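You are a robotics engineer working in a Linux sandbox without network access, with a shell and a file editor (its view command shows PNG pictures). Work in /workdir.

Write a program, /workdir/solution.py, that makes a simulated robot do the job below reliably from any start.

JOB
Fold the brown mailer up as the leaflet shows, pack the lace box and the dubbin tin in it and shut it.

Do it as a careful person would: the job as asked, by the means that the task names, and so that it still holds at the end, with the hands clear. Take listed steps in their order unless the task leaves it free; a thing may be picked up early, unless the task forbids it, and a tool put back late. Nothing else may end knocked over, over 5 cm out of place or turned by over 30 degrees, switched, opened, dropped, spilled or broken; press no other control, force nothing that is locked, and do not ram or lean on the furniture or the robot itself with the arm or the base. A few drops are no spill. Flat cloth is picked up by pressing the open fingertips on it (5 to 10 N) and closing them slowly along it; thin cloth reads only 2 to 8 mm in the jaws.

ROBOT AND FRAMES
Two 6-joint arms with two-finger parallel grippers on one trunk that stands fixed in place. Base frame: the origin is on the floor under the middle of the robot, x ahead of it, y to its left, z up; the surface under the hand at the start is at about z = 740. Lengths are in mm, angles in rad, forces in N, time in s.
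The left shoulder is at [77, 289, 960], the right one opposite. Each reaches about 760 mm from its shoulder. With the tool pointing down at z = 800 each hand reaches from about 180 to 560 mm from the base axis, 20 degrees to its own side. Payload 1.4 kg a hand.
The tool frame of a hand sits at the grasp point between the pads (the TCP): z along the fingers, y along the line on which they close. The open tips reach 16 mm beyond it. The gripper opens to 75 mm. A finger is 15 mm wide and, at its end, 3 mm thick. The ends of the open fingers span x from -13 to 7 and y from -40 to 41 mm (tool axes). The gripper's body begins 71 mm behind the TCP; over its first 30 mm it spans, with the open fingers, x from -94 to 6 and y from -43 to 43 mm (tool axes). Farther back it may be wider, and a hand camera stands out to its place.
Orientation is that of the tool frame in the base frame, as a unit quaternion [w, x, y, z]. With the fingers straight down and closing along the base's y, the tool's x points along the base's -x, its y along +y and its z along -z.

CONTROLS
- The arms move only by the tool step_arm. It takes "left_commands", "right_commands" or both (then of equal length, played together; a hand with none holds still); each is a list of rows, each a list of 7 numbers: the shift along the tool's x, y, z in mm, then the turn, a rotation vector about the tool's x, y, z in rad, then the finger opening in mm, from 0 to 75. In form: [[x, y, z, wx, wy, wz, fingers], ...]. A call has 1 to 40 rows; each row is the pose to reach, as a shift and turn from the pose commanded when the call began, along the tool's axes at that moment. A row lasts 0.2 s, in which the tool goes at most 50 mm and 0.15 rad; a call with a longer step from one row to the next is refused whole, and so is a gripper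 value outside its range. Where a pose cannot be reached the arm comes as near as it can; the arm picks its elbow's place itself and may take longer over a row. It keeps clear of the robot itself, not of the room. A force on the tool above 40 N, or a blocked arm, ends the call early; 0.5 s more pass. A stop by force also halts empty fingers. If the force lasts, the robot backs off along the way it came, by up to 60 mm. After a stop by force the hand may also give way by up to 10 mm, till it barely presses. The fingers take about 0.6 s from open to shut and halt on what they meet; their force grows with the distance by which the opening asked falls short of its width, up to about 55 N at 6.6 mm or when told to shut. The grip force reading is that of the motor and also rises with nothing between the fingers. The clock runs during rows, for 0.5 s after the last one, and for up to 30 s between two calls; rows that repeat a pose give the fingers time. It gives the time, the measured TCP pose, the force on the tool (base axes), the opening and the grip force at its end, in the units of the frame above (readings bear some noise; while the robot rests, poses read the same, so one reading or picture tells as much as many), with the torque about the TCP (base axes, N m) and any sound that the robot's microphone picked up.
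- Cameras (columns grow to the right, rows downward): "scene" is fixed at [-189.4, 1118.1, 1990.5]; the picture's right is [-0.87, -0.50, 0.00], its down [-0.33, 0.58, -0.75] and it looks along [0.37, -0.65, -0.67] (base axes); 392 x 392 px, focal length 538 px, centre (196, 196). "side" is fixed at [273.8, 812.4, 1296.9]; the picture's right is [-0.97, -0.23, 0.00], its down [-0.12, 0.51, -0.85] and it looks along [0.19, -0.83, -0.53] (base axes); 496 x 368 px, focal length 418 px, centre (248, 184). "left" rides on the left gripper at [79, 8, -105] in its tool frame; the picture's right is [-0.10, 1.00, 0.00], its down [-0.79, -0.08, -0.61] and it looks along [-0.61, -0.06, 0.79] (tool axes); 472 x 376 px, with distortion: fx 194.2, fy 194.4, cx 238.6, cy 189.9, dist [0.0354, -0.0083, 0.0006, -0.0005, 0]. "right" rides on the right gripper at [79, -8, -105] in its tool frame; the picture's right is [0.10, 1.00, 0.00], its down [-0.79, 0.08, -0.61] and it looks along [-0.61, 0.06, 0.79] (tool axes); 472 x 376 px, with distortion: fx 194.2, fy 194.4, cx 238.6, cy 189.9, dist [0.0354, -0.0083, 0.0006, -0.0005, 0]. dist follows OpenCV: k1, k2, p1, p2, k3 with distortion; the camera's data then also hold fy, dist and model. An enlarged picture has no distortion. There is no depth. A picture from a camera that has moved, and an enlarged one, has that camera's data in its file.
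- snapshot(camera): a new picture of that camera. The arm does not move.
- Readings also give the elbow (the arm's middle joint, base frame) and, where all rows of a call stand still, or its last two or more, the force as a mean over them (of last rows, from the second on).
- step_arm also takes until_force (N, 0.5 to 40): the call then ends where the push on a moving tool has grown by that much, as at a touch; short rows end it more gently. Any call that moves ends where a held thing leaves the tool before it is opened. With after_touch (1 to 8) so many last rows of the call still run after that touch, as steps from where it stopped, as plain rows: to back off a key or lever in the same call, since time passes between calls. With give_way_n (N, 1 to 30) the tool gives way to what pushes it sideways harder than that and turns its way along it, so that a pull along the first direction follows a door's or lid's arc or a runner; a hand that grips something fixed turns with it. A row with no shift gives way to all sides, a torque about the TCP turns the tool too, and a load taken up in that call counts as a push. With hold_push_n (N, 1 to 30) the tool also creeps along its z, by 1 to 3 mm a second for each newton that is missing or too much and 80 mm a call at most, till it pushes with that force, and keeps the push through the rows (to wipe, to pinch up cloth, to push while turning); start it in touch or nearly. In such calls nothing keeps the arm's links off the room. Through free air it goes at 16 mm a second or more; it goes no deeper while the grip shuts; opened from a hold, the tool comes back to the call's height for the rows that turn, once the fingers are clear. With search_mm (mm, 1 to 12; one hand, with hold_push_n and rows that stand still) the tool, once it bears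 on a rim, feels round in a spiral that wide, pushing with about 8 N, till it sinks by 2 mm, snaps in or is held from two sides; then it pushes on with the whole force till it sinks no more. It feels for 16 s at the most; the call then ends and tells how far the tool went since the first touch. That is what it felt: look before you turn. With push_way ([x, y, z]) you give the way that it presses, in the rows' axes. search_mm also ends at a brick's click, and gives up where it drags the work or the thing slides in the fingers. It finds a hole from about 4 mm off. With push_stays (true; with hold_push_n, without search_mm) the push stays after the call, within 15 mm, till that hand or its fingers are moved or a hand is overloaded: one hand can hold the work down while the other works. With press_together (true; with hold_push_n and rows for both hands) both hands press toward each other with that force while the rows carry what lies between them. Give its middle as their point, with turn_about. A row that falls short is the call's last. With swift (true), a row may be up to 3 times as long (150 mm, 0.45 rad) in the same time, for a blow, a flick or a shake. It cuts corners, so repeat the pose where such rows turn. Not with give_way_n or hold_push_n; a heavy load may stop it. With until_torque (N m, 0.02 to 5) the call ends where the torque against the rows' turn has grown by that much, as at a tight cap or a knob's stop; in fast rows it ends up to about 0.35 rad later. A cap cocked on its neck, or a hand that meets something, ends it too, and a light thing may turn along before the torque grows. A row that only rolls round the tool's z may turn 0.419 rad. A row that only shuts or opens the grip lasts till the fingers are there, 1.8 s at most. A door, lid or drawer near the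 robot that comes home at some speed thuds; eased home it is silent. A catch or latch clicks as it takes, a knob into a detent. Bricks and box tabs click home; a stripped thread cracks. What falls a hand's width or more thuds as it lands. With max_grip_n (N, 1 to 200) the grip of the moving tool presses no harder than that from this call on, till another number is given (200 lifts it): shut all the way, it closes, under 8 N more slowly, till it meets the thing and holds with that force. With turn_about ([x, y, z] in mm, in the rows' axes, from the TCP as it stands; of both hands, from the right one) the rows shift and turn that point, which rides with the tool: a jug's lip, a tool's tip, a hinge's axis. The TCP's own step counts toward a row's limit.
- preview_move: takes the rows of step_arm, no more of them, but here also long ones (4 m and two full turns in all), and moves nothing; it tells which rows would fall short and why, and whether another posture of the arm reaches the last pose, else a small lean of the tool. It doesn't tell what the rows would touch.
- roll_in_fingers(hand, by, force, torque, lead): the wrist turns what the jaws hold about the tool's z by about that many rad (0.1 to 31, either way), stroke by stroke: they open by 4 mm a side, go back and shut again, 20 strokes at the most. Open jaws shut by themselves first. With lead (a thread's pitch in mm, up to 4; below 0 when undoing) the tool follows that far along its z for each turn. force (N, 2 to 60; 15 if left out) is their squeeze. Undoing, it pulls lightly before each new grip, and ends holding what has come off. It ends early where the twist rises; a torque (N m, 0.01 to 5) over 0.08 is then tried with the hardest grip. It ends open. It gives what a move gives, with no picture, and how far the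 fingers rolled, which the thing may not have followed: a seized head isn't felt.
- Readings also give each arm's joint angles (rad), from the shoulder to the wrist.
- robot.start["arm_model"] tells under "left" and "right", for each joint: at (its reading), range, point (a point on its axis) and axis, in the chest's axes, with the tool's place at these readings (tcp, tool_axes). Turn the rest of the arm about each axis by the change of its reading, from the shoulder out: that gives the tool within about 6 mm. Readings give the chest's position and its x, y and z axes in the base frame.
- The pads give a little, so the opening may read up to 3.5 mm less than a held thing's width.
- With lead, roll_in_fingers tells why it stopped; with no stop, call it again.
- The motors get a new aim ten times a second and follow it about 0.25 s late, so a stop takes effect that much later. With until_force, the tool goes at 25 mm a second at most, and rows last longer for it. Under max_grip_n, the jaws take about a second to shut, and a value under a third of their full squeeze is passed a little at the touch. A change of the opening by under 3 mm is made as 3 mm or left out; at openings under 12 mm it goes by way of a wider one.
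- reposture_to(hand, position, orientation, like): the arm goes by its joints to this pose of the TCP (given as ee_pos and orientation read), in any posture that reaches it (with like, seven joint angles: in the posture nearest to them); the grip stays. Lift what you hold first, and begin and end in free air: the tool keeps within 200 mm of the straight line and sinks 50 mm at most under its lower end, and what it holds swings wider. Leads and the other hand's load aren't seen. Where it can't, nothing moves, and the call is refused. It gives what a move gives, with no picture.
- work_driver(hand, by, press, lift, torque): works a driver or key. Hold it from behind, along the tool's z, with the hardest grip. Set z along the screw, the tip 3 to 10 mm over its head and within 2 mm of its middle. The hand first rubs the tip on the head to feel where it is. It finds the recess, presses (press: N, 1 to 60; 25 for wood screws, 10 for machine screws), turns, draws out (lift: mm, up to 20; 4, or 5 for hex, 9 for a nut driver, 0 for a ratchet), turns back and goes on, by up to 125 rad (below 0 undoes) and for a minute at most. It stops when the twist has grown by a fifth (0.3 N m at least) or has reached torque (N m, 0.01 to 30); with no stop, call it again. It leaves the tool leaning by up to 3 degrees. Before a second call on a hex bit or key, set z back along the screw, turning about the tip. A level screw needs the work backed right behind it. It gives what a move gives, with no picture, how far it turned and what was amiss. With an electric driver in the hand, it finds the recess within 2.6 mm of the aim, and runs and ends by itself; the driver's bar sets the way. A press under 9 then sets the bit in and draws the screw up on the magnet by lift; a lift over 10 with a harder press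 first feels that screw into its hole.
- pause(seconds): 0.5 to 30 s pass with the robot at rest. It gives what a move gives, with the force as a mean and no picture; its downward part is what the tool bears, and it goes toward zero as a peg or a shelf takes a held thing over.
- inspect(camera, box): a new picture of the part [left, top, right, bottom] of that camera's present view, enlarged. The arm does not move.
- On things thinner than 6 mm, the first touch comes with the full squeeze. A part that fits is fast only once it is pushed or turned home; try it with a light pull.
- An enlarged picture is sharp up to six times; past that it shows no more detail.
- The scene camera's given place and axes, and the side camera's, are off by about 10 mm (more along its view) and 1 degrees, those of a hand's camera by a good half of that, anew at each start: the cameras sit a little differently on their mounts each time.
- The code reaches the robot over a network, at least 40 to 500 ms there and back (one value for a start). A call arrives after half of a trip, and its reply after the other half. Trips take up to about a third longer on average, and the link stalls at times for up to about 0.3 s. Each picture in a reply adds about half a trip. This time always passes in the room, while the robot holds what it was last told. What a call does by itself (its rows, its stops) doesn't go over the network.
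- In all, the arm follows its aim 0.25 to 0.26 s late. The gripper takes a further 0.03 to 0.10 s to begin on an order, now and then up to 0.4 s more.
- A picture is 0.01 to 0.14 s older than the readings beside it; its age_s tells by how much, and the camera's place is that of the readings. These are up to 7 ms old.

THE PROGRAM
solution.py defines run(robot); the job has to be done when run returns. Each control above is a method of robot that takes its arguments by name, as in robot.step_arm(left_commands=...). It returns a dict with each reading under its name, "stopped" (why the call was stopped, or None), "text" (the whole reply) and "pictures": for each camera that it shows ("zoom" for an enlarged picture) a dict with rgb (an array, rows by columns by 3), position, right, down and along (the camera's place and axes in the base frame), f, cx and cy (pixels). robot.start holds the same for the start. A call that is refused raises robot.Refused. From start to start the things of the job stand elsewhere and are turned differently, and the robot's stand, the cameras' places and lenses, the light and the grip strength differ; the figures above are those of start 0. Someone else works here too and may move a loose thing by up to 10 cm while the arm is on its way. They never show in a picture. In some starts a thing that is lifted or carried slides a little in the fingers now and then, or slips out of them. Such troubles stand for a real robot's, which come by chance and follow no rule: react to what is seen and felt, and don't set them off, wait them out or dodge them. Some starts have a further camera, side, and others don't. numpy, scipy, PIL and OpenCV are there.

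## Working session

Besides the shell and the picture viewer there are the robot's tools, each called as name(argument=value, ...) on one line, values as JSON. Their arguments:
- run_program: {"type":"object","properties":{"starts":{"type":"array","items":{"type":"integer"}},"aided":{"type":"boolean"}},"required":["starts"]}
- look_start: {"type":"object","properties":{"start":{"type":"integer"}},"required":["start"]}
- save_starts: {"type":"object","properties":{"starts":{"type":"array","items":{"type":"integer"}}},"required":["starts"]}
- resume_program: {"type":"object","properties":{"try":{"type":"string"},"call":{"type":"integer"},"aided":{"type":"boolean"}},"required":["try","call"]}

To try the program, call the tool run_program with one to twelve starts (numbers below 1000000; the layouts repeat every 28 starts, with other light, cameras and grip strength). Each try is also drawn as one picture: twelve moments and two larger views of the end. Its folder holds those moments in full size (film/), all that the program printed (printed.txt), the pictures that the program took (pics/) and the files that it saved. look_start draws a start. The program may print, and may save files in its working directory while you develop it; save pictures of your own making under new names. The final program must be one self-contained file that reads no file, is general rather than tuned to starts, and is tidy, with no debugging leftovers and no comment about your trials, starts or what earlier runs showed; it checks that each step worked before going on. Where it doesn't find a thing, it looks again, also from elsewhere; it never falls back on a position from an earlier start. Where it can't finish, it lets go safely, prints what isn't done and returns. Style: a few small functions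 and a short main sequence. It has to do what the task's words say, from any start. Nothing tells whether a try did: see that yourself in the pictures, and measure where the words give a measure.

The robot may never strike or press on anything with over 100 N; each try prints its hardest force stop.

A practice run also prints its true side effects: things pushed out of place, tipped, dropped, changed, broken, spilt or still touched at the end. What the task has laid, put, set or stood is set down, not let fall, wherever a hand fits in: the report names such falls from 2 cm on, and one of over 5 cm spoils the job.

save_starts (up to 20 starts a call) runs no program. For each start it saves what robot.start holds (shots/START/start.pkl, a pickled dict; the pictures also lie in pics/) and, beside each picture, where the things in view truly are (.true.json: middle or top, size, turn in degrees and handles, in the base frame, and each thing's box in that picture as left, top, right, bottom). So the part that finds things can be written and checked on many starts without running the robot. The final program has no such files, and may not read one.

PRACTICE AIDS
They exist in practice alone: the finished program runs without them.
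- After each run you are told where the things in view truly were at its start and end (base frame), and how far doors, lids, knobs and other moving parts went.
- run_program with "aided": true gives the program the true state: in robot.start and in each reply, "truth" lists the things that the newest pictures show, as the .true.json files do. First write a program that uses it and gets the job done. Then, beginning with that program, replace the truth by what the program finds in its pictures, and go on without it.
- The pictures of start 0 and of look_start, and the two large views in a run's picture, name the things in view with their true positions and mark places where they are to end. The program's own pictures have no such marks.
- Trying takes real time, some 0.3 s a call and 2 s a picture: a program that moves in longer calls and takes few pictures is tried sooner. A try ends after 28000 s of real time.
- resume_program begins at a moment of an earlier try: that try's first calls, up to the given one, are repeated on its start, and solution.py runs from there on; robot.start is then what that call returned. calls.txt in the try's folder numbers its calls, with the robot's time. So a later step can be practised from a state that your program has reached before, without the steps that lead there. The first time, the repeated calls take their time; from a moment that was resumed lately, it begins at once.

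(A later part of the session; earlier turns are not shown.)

```bash
cd /workdir && cat src/dev.py && cat dry.py t.py && cat p.sh
```

```text
import pickle, os, time
np.set_printoptions(precision=1, suppress=True, linewidth=200)
LOG = []
class Spy:
    def __init__(s, robot): s.robot = robot; s.start = robot.start; s.Refused = robot.Refused; s.truth = {}; s.fresh = {}; s.n = 0
    def __getattr__(s, name):
        def f(**kw):
            r = getattr(s.robot, name)(**kw); s.n += 1
            if r.get('truth'): s.fresh = {t['name'].replace('brown mailer ', ''): t for t in r['truth']}; s.truth.update(s.fresh)
            if r.get('stopped') and 'until_force' not in kw: print('STOP', s.n, r['stopped'])
            for l in r['text'].split('\n'):
                if any(k in l for k in ('sound', 'short', 'heard')): print('  #', s.n, l[:230])
            LOG.append(dict(n=s.n, name=name, r={k: v for k, v in r.items() if k not in ('text', 'pictures')}))
            return r
        return f
_play = Rig.play
def play(self, rows, options):
    r = _play(self, rows, options); LOG[-1]['cmd'] = {h: a.command.copy() for h, a in self.arms.items()}; LOG[-1]['gap'] = {h: a.gap for h, a in self.arms.items()}; LOG[-1]['M'] = getattr(self, 'M', None); LOG[-1]['angles'] = dict(self.angles); return r
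Rig.play = play
def tipview(rig, h, w=45):
    return rig.robot.inspect(camera=h, box=[238 - int(w * 1.25), 170 - w, 238 + int(w * 1.25), 170 + w])['pictures']['zoom']
def short(n): return ''.join(w[0] for w in n.split())
def angles(rig):
    T = getattr(rig.robot, 'fresh', {}); m = T.get('brown mailer', {})
    return f"M{m.get('centre')},{m.get('yaw')},t{m.get('tilt')} " + ' '.join(f"{short(n)}={t['now']:.0f}" for n, t in sorted(T.items(), key=lambda v: short(v[0])) if 'now' in t and abs(t['now']) > .5)
def show(rig, tag='', M=None, hands=SIDE):
    I = inv(M) if M is not None else np.eye(4); o = []
    for h in hands:
        T = rig.at(h); C = rig.arms[h].target()
        o.append(f"{h[0]} p{(I@T)[:3,3]} e{I[:3,:3]@(T-C)[:3,3]} F{I[:3,:3]@rig.force(h)} g{rig.reply[h+'_finger_gap']}")
    print(f"{tag} #{rig.robot.n}", ' | '.join(o))
def zoom(rig, cam, P, rad):
    c = FIXED[cam]
    u = pixels(c, apply(inv(camera_pose(c)), P)); w = rad * c['f'] / norm(P - c['position']); H, W = c['rgb'].shape[:2]
    box = [int(np.clip(v, 0, m)) for v, m in zip([u[0] - w * W / H, u[1] - w, u[0] + w * W / H, u[1] + w], (W, H, W, H))]
    return rig.robot.inspect(camera=cam, box=box)['pictures']['zoom']
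def peek(rig, M, tag='', cam='side', rad=150, at=(0, 0, 40)):
    zoom(rig, cam, apply(M, at), rad); print(tag, f'#{rig.robot.n}', angles(rig))
def true_M(robot):
    m = [t for t in robot.start['truth'] if t['name'] == 'brown mailer'][0]
    return on_table([*m['centre'][:2], m['yaw']])
def save(rig, **kw):
    pickle.dump(dict(log=LOG, arms={h: dict(vars(a)) for h, a in rig.arms.items()}, fixed=FIXED, gains=rig.gains, room=(rig.near, rig.far), **kw), open('log.pkl', 'wb'))
import signal, hashlib, traceback
def _dog(*a): raise RuntimeError('watchdog')
def key(robot): return hashlib.md5(repr([robot.start['left_ee_pos'], robot.start['right_ee_pos'], robot.start['pictures']['scene']['position']]).encode()).hexdigest()[:8]
FIXED = {}
def run(robot):
    try: signal.signal(signal.SIGVTALRM, _dog); signal.setitimer(signal.ITIMER_VIRTUAL, 900)
    except Exception as e: print('no watchdog', e)
    G = {}; FIXED.update({c: v for c, v in robot.start.get('pictures', {}).items() if c in ('scene', 'side')})
    try: main(Spy(robot), G)
    except Exception: print(traceback.format_exc()[-700:])
    if 'rig' in G: save(G['rig'], M=G.get('M'))
def resume(robot, G, run, n):
    import glob
    d = pickle.load(open(glob.glob(f'/workdir/runs/{run}*')[0] + '/log.pkl', 'rb')); e = [e for e in d['log'] if 'cmd' in e and e['n'] <= n][-1]
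    rig = G['rig'] = Bench.__new__(Bench); rig.robot = robot; rig.reply = e['r']; rig.arms = {}; robot.n = n; LOG.extend(v for v in d['log'] if v['n'] <= n)
    for h in SIDE:
        a = rig.arms[h] = Arm.__new__(Arm); vars(a).update(d['arms'][h]); a.command = e['cmd'][h]; a.gap = e.get('gap', {h: a.gap})[h]
    rig.gains = d.get('gains') or {k: np.ones(3) for k in ('left', 'right', 'scene', 'side')}; rig.near, rig.far = d.get('room', (250, 740)); rig.series = [[]]
    FIXED.update(d.get('fixed') or pickle.load(open('/workdir/shots/0/start.pkl', 'rb'))['pictures']); M = G['M'] = rig.M = d['M'] if e.get('M') is None else e['M']
    rig.angles = dict(e.get('angles', {})); rig.clicks = 0
    return rig, M
_look = Rig.look
def look(self, cam):
    c = _look(self, cam); LOG[-1].update(pic={k: (np.clip(v, 0, 255).astype(np.uint8) if k == 'rgb' else v) for k, v in c.items() if k != 'shades'}, eye=self.eye(c), M=self.M, angles=dict(self.angles)); return c
Rig.look = look
def rep(rig, tag, h, pad=0, look=True):
    if look: rig.look(h)
    print(tag, f'#{rig.robot.n}', rig.where(h, pad), 'F', rig.push(h), angles(rig) if look else '')
def seen(rig, hands, doubt=None, near=600):
    t = time.process_time(); s = rig.measure(hands, doubt, near)
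    print(f'  seen #{rig.robot.n}', rig.M[:2, 3], f'{heading(rig.M):.1f} s={s:.1f}', {short(k): round(v) for k, v in rig.angles.items()}, f'{time.process_time()-t:.1f}s', '| true', angles(rig))
L, R = 'left', 'right'
def park(b, hands=SIDE, x=150): b.travel({h: b.spot(h, (x, -30, 130), (15,)) for h in hands})
PEEK = [0]
def note(b, tag, h=None, pad=0):
    if PEEK[0]:
        zoom(b, 'side' if 'side' in FIXED else 'scene', apply(b.M, (0, 10, 60)), PEEK[0])
    elif h: b.look(h)
    print(tag, f'#{b.robot.n}', *((b.where(h, pad), 'F', b.push(h), f"g{b.reply[h + '_finger_gap']:.0f}") if h else ()), angles(b) if hasattr(b.robot, 'fresh') else '')

def things(b):
    T = b.robot.truth; m = T.get('brown mailer')
    if not m: return ''
    I = inv(on_table([*m['centre'][:2], m['yaw']]))
    return ' '.join(f"{n[:3]}{T[n]['centre']},{T[n]['yaw']},t{T[n]['tilt']} inM{apply(I, T[n]['centre'])}" for n in ('lace box', 'dubbin tin') if n in b.robot.fresh)
_measure = Bench.measure
def measure(self, hands, doubt=None, near=600):
    s = _measure(self, hands, doubt, near)
    print(f'  seen #{self.robot.n}', self.M[:2, 3], f'{heading(self.M):.1f} s={s:.1f}', {short(k): round(self.angles[k]) for k in doubt or {}}, '| true', angles(self)); return s
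Bench.measure = measure
def seen(rig, *a): return rig.measure(*a)
"""Offline run of bench functions against the clearance model (dev only)."""
exec(open('/workdir/kit.py').read())
import inspect
L, R = 'left', 'right'
def note(*a, **k): pass
SOFT0 = SOFTNESS.copy()
class Dry(Bench):
    def __init__(s, M, soft=False):
        global SOFTNESS
        SOFTNESS = SOFT0 * soft; s.soft = soft
        st = pickle.load(open('/workdir/shots/0/start.pkl', 'rb'))
        s.arms = {h: Arm(h, st) for h in SIDE}; s.M = M; s.angles = {}; s.sets = [{}]; s.lim = 12; s.skip = (); s.n = s.clicks = 0; s.reply = dict(st, stopped=None); s.on = True; s.robot = type('R', (), dict(pause=lambda **k: 0))
    def at(s, h): return s.arms[h].target()
    def force(s, h): return np.zeros(3)
    def measure(s, *a, **k): return 1.
    def put(s, **hands):
        for h, (p, t) in hands.items(): s.arms[h].command = s.arms[h].aim(s.spot(h, p, t)); s.arms[h].gap = 0
    def play(s, rows, options):
        s.n += 1; n = len(next(iter(rows.values()))); worst = {}; prev = None; mg = 9
        for k in range(n):
            for h in rows: s.arms[h].command = rows[h][k]
            if not s.on: continue
            T = {h: s.arms[h].target() for h in SIDE}
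            if prev is not None and all(abs(T[h] - prev[h]).max() < 1e-6 for h in SIDE): continue
            prev = T; qs = {h: Q(h, T[h])[0] for h in SIDE}; mg = min([mg] + [Q(h, T[h])[1] for h in rows])
            for i, a in enumerate(s.sets[:1] if s.soft else s.sets):
                for key, v in clearances(qs, {h: s.arms[h].gap for h in SIDE}, None if s.soft else s.M, a).items():
                    if key[0] == 'L': v -= 25
                    elif s.soft or key[0] not in [h[0] for h in rows] or 'finger-table' in key and v > 2: continue
                    if v < worst.get(key, (s.lim,))[0] and not any(w in key for w in s.skip): worst[key] = v, k, i
        f = [x for x in inspect.stack()[1:] if x.function not in ('move', 'travel', 'rise', 'sweep', 'hold')][0]
        if (worst or mg < .1) and (f.function, f.lineno, tuple(worst)) != getattr(s, 'was', 0): print(f'{f.function}:{f.lineno} n{n} m{mg:.2f}', ' '.join(f'{k}={v[0]:.0f}@{v[1]}s{v[2]}' for k, v in sorted(worst.items(), key=lambda kv: kv[1])[:5]))
        s.was = f.function, f.lineno, tuple(worst)
A, B = on_table([370, -40, 0]), on_table([400, 0, -90])
exec(open('/workdir/dry.py').read())
BOX = dict(back=89, front=90, **{f'{h} {e}':90 for h in SIDE for e in ('front ear','back ear','outer','top','inner')})
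for soft,x,y in ((0,380,0),(1,395,0)):
    b = Dry(on_table([x,y,-90]),soft); b.put(left=((200, -30, 130), (15,)), right=((200, -30, 130), (15,)))
    b.sets = [dict(BOX, lid=-27, tuck=12,**{'left wing':92})]; b.lim=14; b.skip=('ear','right wing')
    pin_floor(b,L,(15,-2)); crease_wing(b,R); b.sets=[dict(BOX, lid=l, tuck=t,**{'left wing':92,'right wing':92}) for l,t in ((-33,60),(-36,85),(-38,110))]; b.skip=('ear','rfinger-tuck')
    crease_tuck(b,R); b.sets=[dict(BOX, lid=-28, tuck=60,**{'left wing':92,'right wing':92})]; unpin_floor(b,L); b.put(right=((200, -30, 130), (15,)))
    pin_wall(b,L); b.sets=[dict(BOX, lid=l, tuck=60,**{'left wing':92,'right wing':92}) for l in (-28,20,60)]; b.skip=('ear','rfinger','rbody','rcam','rwrist')
    lower_lid(b,R); tuck_in(b,R); print()
#!/bin/bash
d=$(ls -d /workdir/runs/* | tail -1); [ -n "$1" ] && d=$(ls -d /workdir/runs/$1* | head -1)
sed -E 's/ [lr][bf]e=(89|90)//g; s/ [lr]iw=8[45]//g; s/ [lr]ow=90//g; s/ [lr]wt=9[45]//g; s/ [fb]w=90//g; s/.[a-z]+.: (90|89),? ?//g; s/, 741.0//; s/\.0([],])/\1/g; s/,t0//; s/  +/ /g' $d/printed.txt | cut -c1-200
```

```bash
cd /workdir; for f in src/x9.py src/x9b.py src/x10.py src/x10b.py src/x11.py src/x12.py src/x13.py src/x14.py src/x15.py; do echo "--- $f"; cat $f; done; ls runs | tail -5
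```

```text
--- src/x9.py
def main(robot, G):
    b, M = resume(robot, G, '031', 90); b.angles = {'front': 18, 'tuck': 25}
    h, a = L, (53,)
    for seg in (((222, 3), (218, 8), (210, 15), (200, 25), (190, 35)), ((186, 43), (184, 52)), ((110, 48), (50, 36)), ((50, 45), (50, 60)), ((50, 75), (50, 90), (50, 105)), ((50, 120), (50, 135), (50, 148)), ((50, 158),)):
        path = []
        for r, d in seg:
            p, n = polar((59, -1.5), r, d, 4 if d > 30 else 0); path.append(b.spot(h, p, a, n * 260 / r))
        b.move({h: path}, step=8, rest=1); rep(b, f'{r},{d}', h); peek(b, b.M, rad=230, at=(0, 60, 60))
    b.move({R: [b.spot(R, (35, 0, 3), (55,)), b.spot(R, (50, 0, 25), (55,)), b.spot(R, (75, 0, 70), (55,))]}, step=10); rep(b, 'up', R); peek(b, b.M, rad=230, at=(0, 60, 60))
    for seg in ((140, 125), (110, 100), (92,)):
        path = []
        for d in seg:
            p, n = polar((0, 21), 100, d); path.append(b.spot(R, (-p[0] + 4, 0, p[2]), (55,), (n[0] * 3, 0, -n[2] * 3)))
        b.move({R: path}, step=10, rest=2); rep(b, f'lid {d}', R); rep(b, ' L', L, 0, False); peek(b, b.M, rad=230, at=(0, 60, 60))
    b.move({R: b.spot(R, (130, 0, 150), (45,))})
    path = [b.spot(h, polar((59, -1.5), 50, d, 6)[0], a) for d in (150, 130, 110, 90, 70)] + [b.spot(h, (170, 0, 40), a)]
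    b.move({h: path}, step=10, rest=3); rep(b, 'off', L); peek(b, b.M, rad=230, at=(0, 60, 60))
--- src/x9b.py
def main(robot, G):
    b, M = resume(robot, G, '032', 121); h, a = L, (53,)
    def lid(d):
        p, n = polar((0, 21), 100, d); return b.spot(R, (-p[0] + 4, 0, p[2]), (55,), (n[0] * 3, 0, -n[2] * 3))
    for t in (0, 3, 15):
        b.move({R: lid(92)}, step=10, rest=2)
        if t: robot.pause(seconds=t)
        rep(b, f'bent {t}', R)
        b.move({R: b.spot(R, (130, 0, 100), (50,))}, step=30, rest=2); rep(b, 'free', R)
    robot.pause(seconds=15); rep(b, 'free', R)
--- src/x10.py
def sweep(b, h, points, y=0, tilt=(53,), hinge=(59, -1.5), moment=260, rest=0):
    path = []
    for r, d, *m in points:
        p, n = polar(hinge, r, d, 4.5 if d > 15 else 0, y); path.append(b.spot(h, p, tilt, n * (m[0] if m else moment) / r))
    b.move({h: path}, step=8, rest=rest)
def main(robot, G):
    b, M = resume(robot, G, '031', 52); pk = lambda: peek(b, b.M, rad=200, at=(0, 30, 60))
    a = (50,)
    b.move({R: [b.spot(R, (140, -25, 30), a, pad=37.5)]}); b.move({R: b.spot(R, (140, -25, 25), a)}, {R: 0})
    b.move({R: [b.spot(R, p, a) for p in ((130, -25, 5), (112, -25, 5))]}, step=8); rep(b, 'in', R)
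    sweep(b, R, [(48, d) for d in (25, 40, 55)], -25, a); rep(b, '55', R)
    sweep(b, R, [(48, d) for d in (70, 85, 100, 115, 130, 145)], -25, a); rep(b, '145', R)
    sweep(b, R, [(48, 155, 700)], -25, a, rest=10); rep(b, '155', R); rep(b, ' L', L, 0, False); pk()
    sweep(b, R, [(48, d, 0) for d in (145, 125, 105, 85, 65)], -25, a)
    b.move({R: b.spot(R, (150, -25, 90), (30,))}); b.rise({L: 90}); seen(b, (L, R), {'front': 40}); pk()
    b.travel({L: b.spot(L, (300, -30, 130), (15,)), R: b.spot(R, (100, 0, 130), (30,))})
    b.hold(R, (-140, 0), (35,), 28, 110, 6); rep(b, 'hold', R, 0, False)
    raise_flap(b, L, 236.4, 293.5, 0, 60, lambda t: 0)
    b.move({R: b.spot(R, (-100, 0, 120), (25,))}); seen(b, (L, R), {'front': 5, 'tuck': 15})
    b.hold(R, (32, 0), (5, 20), height=100); rep(b, 'hold', R); pk()
    h, a = L, (53,)
    b.travel({h: b.spot(h, (305, 0, 40), a)}, {h: 0})
    b.move({h: [b.spot(h, (300, 0, 3), a), b.spot(h, (282, 0, 3), a)]}, step=8)
    sweep(b, h, ((222, 3), (218, 8), (210, 15), (200, 25), (190, 35), (186, 45), (184, 58), (182, 70)), rest=3); rep(b, '70', L); pk()
    b.move({h: [b.spot(h, p, a) for p in ((180, 0, 145), (230, 0, 95), (220, 0, 30), (170, 0, 8), (143, 0, 6))]}, step=20); rep(b, 'low', L); pk()
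    sweep(b, h, [(50, 38), (50, 50), (50, 62)]); rep(b, '62', L)
    sweep(b, h, [(50, d) for d in (75, 90, 105, 120)]); rep(b, '120', L); pk()
    sweep(b, h, [(50, d, 500) for d in (133, 145)]); rep(b, '145', L); pk()
    sweep(b, h, [(50, 155, 900)], rest=10); rep(b, '155', L); rep(b, ' R', R, 0, False); pk()
    sweep(b, h, [(50, d, 0) for d in (145, 125, 105, 85, 65)]); b.move({h: b.spot(h, (170, 0, 40), a)}, rest=2)
    b.rise({R: 110}); rep(b, 'off', L); pk()
--- src/x10b.py
def main(robot, G):
    b, M = resume(robot, G, '034', 96); pk = lambda: peek(b, b.M, rad=200, at=(0, 100, 60))
    h, a = L, (53,)
    for p in ((180, 0, 145), (230, 0, 95), (220, 0, 30), (195, 0, 19), (170, 0, 8), (156, 0, 7), (143, 0, 6)):
        b.move({h: [b.spot(h, p, a)]}, step=20); rep(b, str(p), L); rep(b, ' R', R, 0, False); pk()
        if b.reply['stopped']: print(b.reply['text'])
--- src/x11.py
def sweep(b, h, points, y=0, tilt=(53,), hinge=(59, -1.5), moment=260, rest=0, step=8):
    path = []
    for r, d, *m in points:
        p, n = polar(hinge, r, d, 4.5 if d > 15 else 0, y); path.append(b.spot(h, p, tilt, n * (m[0] if m else moment) / r))
    b.move({h: path}, step=step, rest=rest)
def main(robot, G):
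    b, M = resume(robot, G, '031', 90); b.angles = {'front': 18, 'tuck': 25}; pk = lambda: peek(b, b.M, rad=200, at=(0, 30, 60))
    h, a = L, (53,)
    sweep(b, h, ((222, 3), (218, 8), (210, 15), (200, 25), (192, 35), (188, 45), (187, 58), (186, 70), (186, 82), (185, 95)), step=14); rep(b, '95', L)
    sweep(b, h, ((185, 108), (184, 122)), rest=8, step=14); rep(b, '122', L); pk()
    sweep(b, h, [(188, d, 0) for d in (105, 88, 70, 55)], step=25)
    b.move({h: [b.spot(h, p, a) for p in ((190, 0, 110), (150, 0, 30), (115, 0, 22))]}, step=20); rep(b, 'low', L); pk()
    sweep(b, h, [(50, d, 0) for d in (45, 55)] + [(50, d) for d in (65, 78, 90, 105, 120)]); rep(b, '120', L)
    sweep(b, h, [(50, 133, 300), (50, 146, 450)], rest=2); rep(b, '146', L); pk()
    b.move({R: [b.spot(R, (35, 0, 3), (55,)), b.spot(R, (50, 0, 25), (55,)), b.spot(R, (75, 0, 70), (55,))]}, step=10); rep(b, 'up', R)
    path = []
    for d in (140, 125, 110, 98):
        p, n = polar((0, 21), 100, d); path.append(b.spot(R, (-p[0] + 4, 0, p[2]), (55,), (n[0] * 3, 0, -n[2] * 3)))
    b.move({R: path}, step=15, rest=8); rep(b, f'lid {d}', R); pk()
    b.move({R: b.spot(R, (170, 0, 120), (45,))})
    sweep(b, h, [(50, d, 0) for d in (140, 120, 100, 80, 60)]); b.move({h: b.spot(h, (170, 0, 40), a)}, step=20); rep(b, 'off', L); pk()
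    b.move({h: b.spot(h, (230, -30, 150), (25,))}); seen(b, (L, R), {'back': 40, 'lid': 15, 'front': 5, 'tuck': 8})
--- src/x12.py
BOX = dict(back=89, front=90, **{f'{h} {e}': 90 for h in SIDE for e in ('front ear', 'back ear', 'outer', 'top', 'inner')})
def main(robot, G):
    b, M = resume(robot, G, '053', 383); b.angles.update(BOX)
    unpin_floor(b, R); seen(b, (L, R), {'lid': 6})
    pin_floor(b, R, (15, -2)); note(b, 'pinned', R)
    crease_wing(b, L); b.angles['left wing'] = 90
    unpin_floor(b, R); seen(b, (L, R), {'lid': 6, 'left wing': 11})
    pin_floor(b, L, (15, -2)); note(b, 'pinned', L)
    crease_wing(b, R); PEEK[0] = 170; crease_tuck(b, R); b.angles.update({'right wing': 90, 'tuck': 58})
    unpin_floor(b, L); park(b, x=200); seen(b, (L, R), {'lid': 6, 'left wing': 11, 'right wing': 11, 'tuck': 11})
--- src/x13.py
def main(robot, G):
    b, M = resume(robot, G, '057', 500); PEEK[0] = 150
    tuck_in(b, R); b.move({L: [b.spot(L, p, (50, 5)) for p in ((95, -5, 63), (110, -5, 110))]}); park(b, x=200); note(b, 'end'); robot.pause(seconds=10); note(b, 'end')
--- src/x14.py
def main(robot, G):
    b, M = resume(robot, G, '043', 110); h = R
    sweep(b, h, [(49, angle, 260) for angle in np.linspace(22, 116, 7)], y=-25)
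    for a, m in ((124, 260), (130, 260), (136, 300), (141, 400), (146, 500), (150, 570), (154, 640), (158, 720)):
        sweep(b, h, [(49, a, m)], y=-25, step=3)
        note(b, f'{a}', h); print('     L', b.where(L), b.push(L), b.reply['left_wrist_torque'])
        if a in (136, 146): zoom(b, 'scene', apply(b.M, (0, 0, 60)), 200); zoom(b, 'side', apply(b.M, (0, 0, 60)), 200)
        if b.reply['stopped']: print(b.reply['text'][:900]); break
--- src/x15.py
def main(robot, G):
    b, M = resume(robot, G, '056', 471)
    clear_away(b, LACE_BOX); park(b, (R,), 200); clear_away(b, TIN); park(b, x=200)
    b.measure((R,)); pack(b, LACE_BOX); park(b, (R,), 200)
    b.measure((L,)); pack(b, TIN); park(b, (L,), 200)
055_start0
056_start0
057_start0
058_start0
059_start0
```

```bash
cd /workdir && for f in src/x6.py src/x7.py src/x8.py; do echo "--- $f"; cat $f; done; cat shots.py lg.py ov.py last.py; cat runs/059*/printed.txt | cut -c1-260
```

```text
--- src/x6.py
def main(robot, G):
    rig, M = resume(robot, G, '021', 51); h, o = 'left', 'right'; x = 55; a = (15, 33, 90); c = (0, 0, 0)
    def H(h, p, a, F=(0, 0, 0), c=(0, 0, 0)): return rig.arms[h].pressing(M @ hand(h, p, *a) @ pose(-np.array(c)), M[:3, :3] @ (np.array(F) * [-SIDE[h], 1, 1]), c)
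    def P(): return apply(inv(M) @ rig.at(h), c)
    def rep(tag):
        rig.look(h); print(tag, P(), M[:3, :3].T @ rig.force(h), angles(rig)[28:])
    def at(d, F):
        X = folded('front', {'front': d}); return H(h, apply(X, (x, -59 - 47, -5.5)), a, X[:3, 2] * F)
    for top, wait, n in ((140, 0, 1), (140, 0, 4), (140, 8, 1), (140, 30, 1), (155, 0, 1), (155, 20, 1), (170, 0, 1)):
        for k in range(n):
            rig.move({h: [at(d, 6) for d in np.arange(70, top + 1, 5)]}, step=8, rest=1)
            if k == n - 1: rep(f'top{top} {wait} {n}')
            if wait: robot.pause(seconds=wait); rep('held')
            rig.move({h: [at(d, 0) for d in np.arange(top, 69, -5)]}, step=10)
        rep('   back')
--- src/x7.py
def main(robot, G):
    b, M = resume(robot, G, '030', 24); print(b.M[:2,3], heading(b.M)); seen(b, (L, R))
    b.travel({R: b.spot(R, (200, -30, 130), (15,))})
    b.hold(L, (30, -20), (40,), 28, brace=6); rep(b, 'hold', L, 0, False)
    raise_flap(b, R, 59, 121.7, -30, 50, lambda t: rep(b, t, R, 37.5, t != 'down'))
    b.rise({L: 80}); seen(b, (L, R), {'front': 15})
    b.travel({L: b.spot(L, (300, -30, 130), (15,))})
    b.hold(R, (-140, 0), (40,), 28, 70, 6); rep(b, 'hold', R, 0, False)
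    raise_flap(b, L, 236.4, 293.5, 0, 60, lambda t: rep(b, t, L, 37.5, t != 'down'))
    b.rise({R: 80}); seen(b, (L, R), {'front': 5, 'tuck': 15})
    assert robot.truth['tuck flap']['now'] > 8
    b.hold(R, (35, 0), (55,), height=70)
    h, a = L, (52,)
    b.travel({h: b.spot(h, (305, 0, 40), a)}, {h: 0})
    b.move({h: [b.spot(h, (300, 0, 3), a), b.spot(h, (282, 0, 3), a)]}, step=8); rep(b, 'in', h)
    for seg in (((222, 3), (218, 8), (210, 15)), ((200, 25), (188, 35)), ((170, 48), (140, 60)), ((100, 72), (70, 85), (54, 98)), ((52, 110), (52, 120), (52, 130)), ((52, 140), (52, 148))):
        path = []
        for r, d in seg:
            p, n = polar((59, -1.5), r, d, 4 if d > 30 else 0); path.append(b.spot(h, p, a, n * 260 / r))
        b.move({h: path}, step=8, rest=1); rep(b, f'{r},{d}', h); peek(b, b.M, rad=230, at=(0, 60, 60))
--- src/x8.py
def main(robot, G):
    b, M = quick(robot, G); seen(b, (L, R))
    for turn, rad, N, lean, st in ((50, 100, 9, 40, 6), (-50, 100, 4, 40, 6), (50, 100, 9, 50, 6), (-50, 100, 9, 40, 2), (40, 140, 6, 45, 4), (-40, 100, 18, 45, 6)):
        start = b.M; steps = np.linspace(0, 1, int(abs(turn) / st) + 3); paths = {}; ups = {}; ends = {}
        for h, s in SIDE.items():
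            line = np.array([start[:3, 3] + rz(turn * (t - .5)) @ [0, rad * s, 0] for t in steps])
            pull = np.gradient(line, axis=0); pull *= .55 * N / (norm(pull, axis=1)[:, None] + 1e-3)
            def at(p, up=0, force=(0, 0, 0)):
                swing = s * np.clip((p[0] - 380) * .3, -45, 30)
                return b.arms[h].pressing(on_table([*p[:2], swing - 90]) @ hand(h, (0, 0, up), lean), np.array(force))
            paths[h] = [at(line[0], up) for up in (40, 20, 6)] + [at(line[0], 0, (0, 0, -n)) for n in (1, N / 2, N)] + [at(p, 0, f - [0, 0, N]) for p, f in zip(line, pull)]
            ups[h] = [at(line[-1], 0, (pull[-1] - [0, 0, N]) * k) for k in (.6, .2)] + [at(line[-1], up) for up in (15, 40, 65, 90, 115)]; ends[h] = line[-1]
        b.travel({h: p[0] for h, p in paths.items()}, {h: 0 for h in SIDE}); b.move(paths, step=45, rest=1)
        print(turn, rad, N, lean, st, *[f'{b.at(h)[:3,3]-ends[h]} F{b.force(h)}' for h in SIDE])
        b.move(ups, step=45); b.measure((L, R)); print('    turned', round(wrap(heading(b.M) - heading(start))), b.M[:2, 3] - start[:2, 3])
exec(open('/workdir/kit.py').read())
import json
def truth(s):
    T={}
    for f in glob.glob(f'shots/{s}/pics/*.true.json'):
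        d=json.load(open(f)); d=d if isinstance(d,list) else d.get('things',d.get('truth',[]))
        for t in d: T[t['name']]=t
    return T
def start(s): return pickle.load(open(f'shots/{s}/start.pkl','rb'))
if __name__=='__main__':
  for s in range(28):
    st=start(s); T=truth(s); M=on_table([*T['brown mailer']['centre'][:2],T['brown mailer']['yaw']]); o=[]
    for cam in ('scene','side','left','right'):
        c=st['pictures'][cam]; rgb=c['rgb'].astype(float)
        cov=covered(c,inv(camera_pose(c))@M,{}); cov=cv2.erode(cov,np.ones((9,9)))>0
        lr=np.log(rgb[...,0]+2)-np.log(rgb[...,1]+2); lb=np.log(rgb[...,2]+2)-np.log(rgb[...,1]+2)
        tab=(lr<-.3)&(rgb[...,1]>60); t=np.median(lr[tab]),np.median(lb[tab])
        k=cov&(lb<t[1]-.2)&(rgb[...,1]>60)
        o.append(f'{t[0]:.2f},{t[1]:.2f} g{np.median(rgb[...,1][tab]):.0f}'+(f' +{np.median(lr[k])-t[0]:.2f},{np.median(lb[k])-t[1]:.2f}' if k.sum()>300 else ''))
    print(s,' | '.join(o))
"""python3 lg.py run n0 n1 hand pad : fingertip place/force per call"""
exec(open('/workdir/kit.py').read())
import sys
d = pickle.load(open(glob.glob(f'/workdir/runs/{sys.argv[1]}*')[0] + '/log.pkl', 'rb'))
b = Bench.__new__(Bench); b.arms = {}
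for h in SIDE: a = b.arms[h] = Arm.__new__(Arm); vars(a).update(d['arms'][h])
h = {'l': 'left', 'r': 'right'}[sys.argv[4]]; pad = float(sys.argv[5])
for e in d['log']:
    if int(sys.argv[2]) <= e['n'] <= int(sys.argv[3]) and 'cmd' in e:
        b.reply, b.M = e['r'], e['M']; print(e['n'], b.where(h, pad), b.push(h), e['gap'][h], '| other', b.where(OTHER[h]), b.push(OTHER[h]))
"""overlay of the model on logged pictures: python3 ov.py run n1 n2 ..."""
exec(open('/workdir/kit.py').read())
import sys
from last import grid
def overlay(c, E, M, an, sc=2):
    im = cv2.resize(np.clip(c['rgb'][..., ::-1] * 1.3, 0, 255).astype(np.uint8), None, fx=sc, fy=sc, interpolation=cv2.INTER_CUBIC)
    for n in PANELS:
        P = apply(inv(E) @ M @ folded(n, an), RIMS[n][0] if len(RIMS[n][0]) else CORNERS[n]); P = P[P[:, 2] > 20]
        for u in (pixels(c, P) + .5) * sc: cv2.circle(im, (int(u[0]), int(u[1])), 1, (0, 255, 255), -1)
    return im
if __name__ == '__main__':
    d = pickle.load(open(glob.glob(f'/workdir/runs/{sys.argv[1]}*')[0] + '/log.pkl', 'rb')); ims = []
    for n in map(int, sys.argv[2:]):
        e = [e for e in d['log'] if e['n'] == n][0]; nx = ([v for v in d['log'] if v['n'] > n and 'cmd' in v] + [e])[0]
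        ims.append(overlay(e['pic'], e['eye'], nx['M'], nx['angles']))
    grid(ims, 2 if len(ims) < 5 else 3, sc=.85 if len(ims) < 5 else .62)
import glob,pickle,cv2,numpy as np
def last(k=-1): return sorted(glob.glob('/workdir/runs/*'))[k]
def log(d=None): return pickle.load(open((d or last())+'/log.pkl','rb'))
def grid(ims,nc,out='/workdir/v/a.png',sc=1):
    ims=[cv2.resize(i,None,fx=sc,fy=sc,interpolation=cv2.INTER_CUBIC if sc>1 else cv2.INTER_AREA) for i in ims]
    H=max(i.shape[0] for i in ims); W=max(i.shape[1] for i in ims); nr=(len(ims)+nc-1)//nc
    o=np.zeros((nr*H,nc*W,3),np.uint8)
    for k,im in enumerate(ims): o[k//nc*H:k//nc*H+im.shape[0],k%nc*W:k%nc*W+im.shape[1]]=im
    cv2.imwrite(out,o)
if __name__=='__main__':
    import sys
    d=last() if len(sys.argv)<5 else glob.glob(f'/workdir/runs/{sys.argv[4]}*')[0]
    fs=[f for f in sorted(glob.glob(d+'/pics/*.png')) if '/000_' not in f and any(k in f.split('/')[-1] for k in sys.argv[1].split(','))]
    ims=[]
    for f in fs:
        im=cv2.imread(f); im=np.clip(im.astype(float)*1.35,0,255).astype(np.uint8); cv2.putText(im,f.split('/')[-1][:-4],(3,16),0,.55,(0,255,255),1); ims.append(im)
    grid(ims,int(sys.argv[2]),sc=float(sys.argv[3])); print(d,len(ims))
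pick [ 574.2 -321.3] (array([ 582.3, -317.7]), 82) lac[576.0, -329.0, 748.0],-99.0,t0 inM[308.7 194.4   5. ] dub[428.0, 370.0, 749.0],167.0,t0 inM[-387.7   34.2    6. ] #495 M[387.0, -17.0, 741.0],-91.0,t0 bw=89 fw=90 l=-27 llw=93 low=90 lwt=95 riw=85 rlw=92 r
pick [ 483.5 -381.7] (array([ 489.7, -382.2]), 76) lac[483.0, -391.0, 748.0],-105.0,t0 inM[372.3 102.5   5. ] dub[428.0, 370.0, 749.0],167.0,t0 inM[-387.7   34.2    6. ] #501 M[387.0, -17.0, 741.0],-91.0,t0 bw=89 fw=90 l=-27 lfe=90 liw=85 llw=93 low=90 lwt=95 
lead lag[ 0.2 -0.3  6.9] #505 [371.  107.1  23.5] F [-0.7 -0.3  0.6] g75 M[387.0, -17.0, 741.0],-91.0,t0 bw=89 fw=90 l=-27 liw=85 llw=93 low=90 lwt=95 riw=85 rlw=92 row=90 rwt=94 tf=58
lead lag[ 0.4 -0.2  4.9] #508 [370.3 105.8   0.9] F [-0.1  1.1 -0.3] g75 M[387.0, -17.0, 741.0],-91.0,t0 bw=89 fw=90 l=-27 liw=85 llw=93 low=90 lwt=95 riw=85 rlw=92 row=90 rwt=94 tf=58
pick [418.1 381.4] (array([417.5, 382.6]), 0) lac[354.0, -462.0, 748.0],179.0,t0 inM[445.5 -25.2   5. ] dub[428.0, 370.0, 749.0],167.0,t0 inM[-387.7   34.2    6. ] #525 M[387.0, -17.0, 741.0],-91.0,t0 bw=89 fw=90 l=-27 llw=93 low=90 lwt=95 riw=85 rlw=92 row=90
lead lag[0. 0. 0.] #527 [393.2  38.6  27.6] F [ 0.1 -0.3  0.1] g75 M[387.0, -17.0, 741.0],-91.0,t0 bw=89 fw=90 l=-27 llw=93 low=90 lwt=95 riw=85 rlw=92 row=90 rwt=94 tf=58
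lead lag[0. 0. 0.] #529 [394.   38.2   2.1] F [ 0.1  0.4 -0.2] g75 M[387.0, -17.0, 741.0],-91.0,t0 bw=89 fw=90 l=-27 llw=93 low=90 lwt=95 riw=85 rlw=92 row=90 rwt=94 tf=58
  seen #539 [385.1  -9.8] -89.4 s=1.0 {} | true M[387.0, -17.0, 741.0],-91.0,t0 fw=90 l=-27 lbe=90 liw=85 llw=93 low=90 lwt=95 riw=85 rlw=92 row=90 rwt=94 tf=58
pick [ 355.9 -456.6] (array([ 359.4, -455.3]), 0) lac[354.0, -462.0, 748.0],179.0,t0 inM[445.5 -25.2   5. ] dub[393.0, 446.0, 749.0],167.0,t0 inM[-463.    -2.1    6. ] #543 M[387.0, -17.0, 741.0],-91.0,t0 bw=89 fw=90 l=-27 llw=93 low=90 lwt=95 riw=85 rlw=92 rw
lead lag[1.8 1.  8.1] #547 [444.2 -29.1  24.9] F [ 0.5 -0.7  0.8] g75 M[387.0, -17.0, 741.0],-91.0,t0 bw=89 fw=90 l=-27 llw=93 low=90 lwt=95 riw=85 rlw=92 rwt=94 tf=58
lead lag[0.8 0.1 6.3] #550 [444.1 -29.6   1.6] F [ 0.5  0.3 -0.8] g75 M[387.0, -17.0, 741.0],-91.0,t0 bw=89 fw=90 l=-27 llw=93 low=90 lwt=95 riw=85 rlw=92 rwt=94 tf=58
seat [-0.8 -0.   0. ] False lac[384.0, -210.0, 832.0],-90.0,t2 inM[193.    0.4  89. ] dub[393.0, 446.0, 749.0],167.0,t0 inM[-463.    -2.1    6. ] #555 [191.1   0.2  82.8] F [-0.7  0.1  0.4] g39 M[387.0, -17.0, 741.0],-91.0,t0 bw=89 fw=90 l=-27 liw=85 llw=93 lo
lead lag[-0.3  0.1 -4. ] #559 [28.   1.4 75.1] F [-0.6 -0.3 -0.2] g39 M[387.0, -17.0, 741.0],-91.0,t0 bw=89 fw=90 l=-27 liw=85 llw=93 low=90 lwt=95 riw=85 rlw=92 row=90 rwt=94 tf=58
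lead lag[-0.3  0.1 -4. ] #561 [25.7  1.1 26.5] F [-0.2 -0.3 -0.7] g39 M[387.0, -17.0, 741.0],-91.0,t0 bw=89 fw=90 l=-28 liw=85 llw=93 low=90 lwt=95 riw=85 rlw=92 row=90 rwt=94 tf=57
lead lag[-0.7 -0.8 -4.8] #564 [25.6  1.2  5.4] F [ 0.1 -0.8 -0. ] g39 M[387.0, -17.0, 741.0],-91.0,t0 bw=89 fw=90 l=-28 liw=85 llw=92 low=90 lwt=95 riw=85 rlw=92 row=90 rwt=94 tf=57
packed [26.   2.9  0. ] lac[384.0, -45.0, 751.0],-90.0,t0 inM[28.  -2.5  8. ] dub[393.0, 446.0, 749.0],167.0,t0 inM[-463.    -2.1    6. ] #568 M[387.0, -17.0, 741.0],-91.0,t0 bw=90 fw=90 l=-28 liw=85 llw=90 low=90 lwt=95 riw=85 rlw=92 row=90 rwt=94 tf=57
  seen #570 [385.2  -8.7] -89.2 s=1.0 {} | true M[388.0, -21.0, 741.0],-90.0,t0 fw=90 l=-28 lfe=90 liw=85 llw=90 low=90 lwt=95 rbe=90 riw=85 rlw=74 row=90 rwt=94
pick [381.7 458.6] (array([379.7, 455.3]), 0) lac[386.0, -49.0, 751.0],-90.0,t0 inM[28. -2.  8.] dub[393.0, 446.0, 749.0],167.0,t0 inM[-467.    5.    6.] #574 M[388.0, -21.0, 741.0],-90.0,t0 bw=90 fw=90 l=-28 lfe=90 liw=85 llw=90 lwt=95 riw=85 rlw=74 row=90 rw
lead lag[0. 0. 0.] #576 [464.5  -0.4  27. ] F [-0.1 -0.5 -0.6] g74 M[388.0, -21.0, 741.0],-90.0,t0 bw=90 fw=90 l=-28 lfe=90 liw=85 llw=90 lwt=95 riw=85 rlw=74 row=90 rwt=94 tf=57
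lead lag[0. 0. 0.] #578 [464.3   0.8   2. ] F [ 0.2  0.5 -0.8] g74 M[388.0, -21.0, 741.0],-90.0,t0 bw=90 fw=90 l=-28 lfe=90 liw=85 llw=90 lwt=95 riw=85 rlw=74 row=90 rwt=94 tf=57
seat [-3. -0.  0.] False lac[386.0, -49.0, 751.0],-90.0,t0 inM[28. -2.  8.] dub[386.0, 173.0, 831.0],46.0,t2 inM[-194.   -2.   88.] #583 [190.   -1.   82.4] F [-0.3  0.1  0.7] g50 M[388.0, -21.0, 741.0],-90.0,t0 bw=90 fw=90 l=-28 lfe=90 liw=85 llw=90 low=90 lw
lead lag[0. 0. 0.] #586 [60.6  0.3 75.7] F [ 0.1  0.2 -0.3] g50 M[389.0, -21.0, 741.0],-91.0,t0 bw=90 fw=90 l=-29 lfe=90 liw=85 llw=90 low=90 lwt=95 rlw=74 row=90 rwt=94 tf=57
lead lag[0. 0. 0.] #588 [60.1  0.9 27.1] F [-0.   0.2 -0.9] g50 M[389.0, -20.0, 741.0],-91.0,t0 bw=90 fw=90 l=-29 lfe=90 liw=85 llw=90 low=90 lwt=95 riw=85 rlw=74 row=90 rwt=94
lead lag[-2.2  4.1 -2.3] #592 [59.2  2.1  7.2] F [ 2.9 -1.3 -5. ] g50 M[389.0, -20.0, 741.0],-91.0,t0 bw=90 fw=90 l=-29 lfe=90 liw=85 llw=90 low=90 lwt=95 riw=85 rlw=74 row=90 rwt=94
lead lag[ 2.2 -5.3 -2.6] #596 [52.8 -0.4  6.3] F [-1.2  0.5 -3.1] g50 M[389.0, -20.0, 741.0],-91.0,t0 bw=90 fw=90 l=-29 lfe=90 liw=85 llw=90 low=90 lwt=95 riw=85 rlw=74 row=90 rwt=94
packed [-49.    0.3   0. ] lac[386.0, -48.0, 751.0],-91.0,t0 inM[28.  -1.5  8. ] dub[385.0, 38.0, 752.0],46.0,t0 inM[-57.9  -4.    9. ] #600 M[388.0, -20.0, 741.0],-91.0,t0 bw=90 fw=90 l=-29 lfe=90 liw=85 llw=90 low=90 lwt=95 rlw=74 row=90 rwt=94 tf=57
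```

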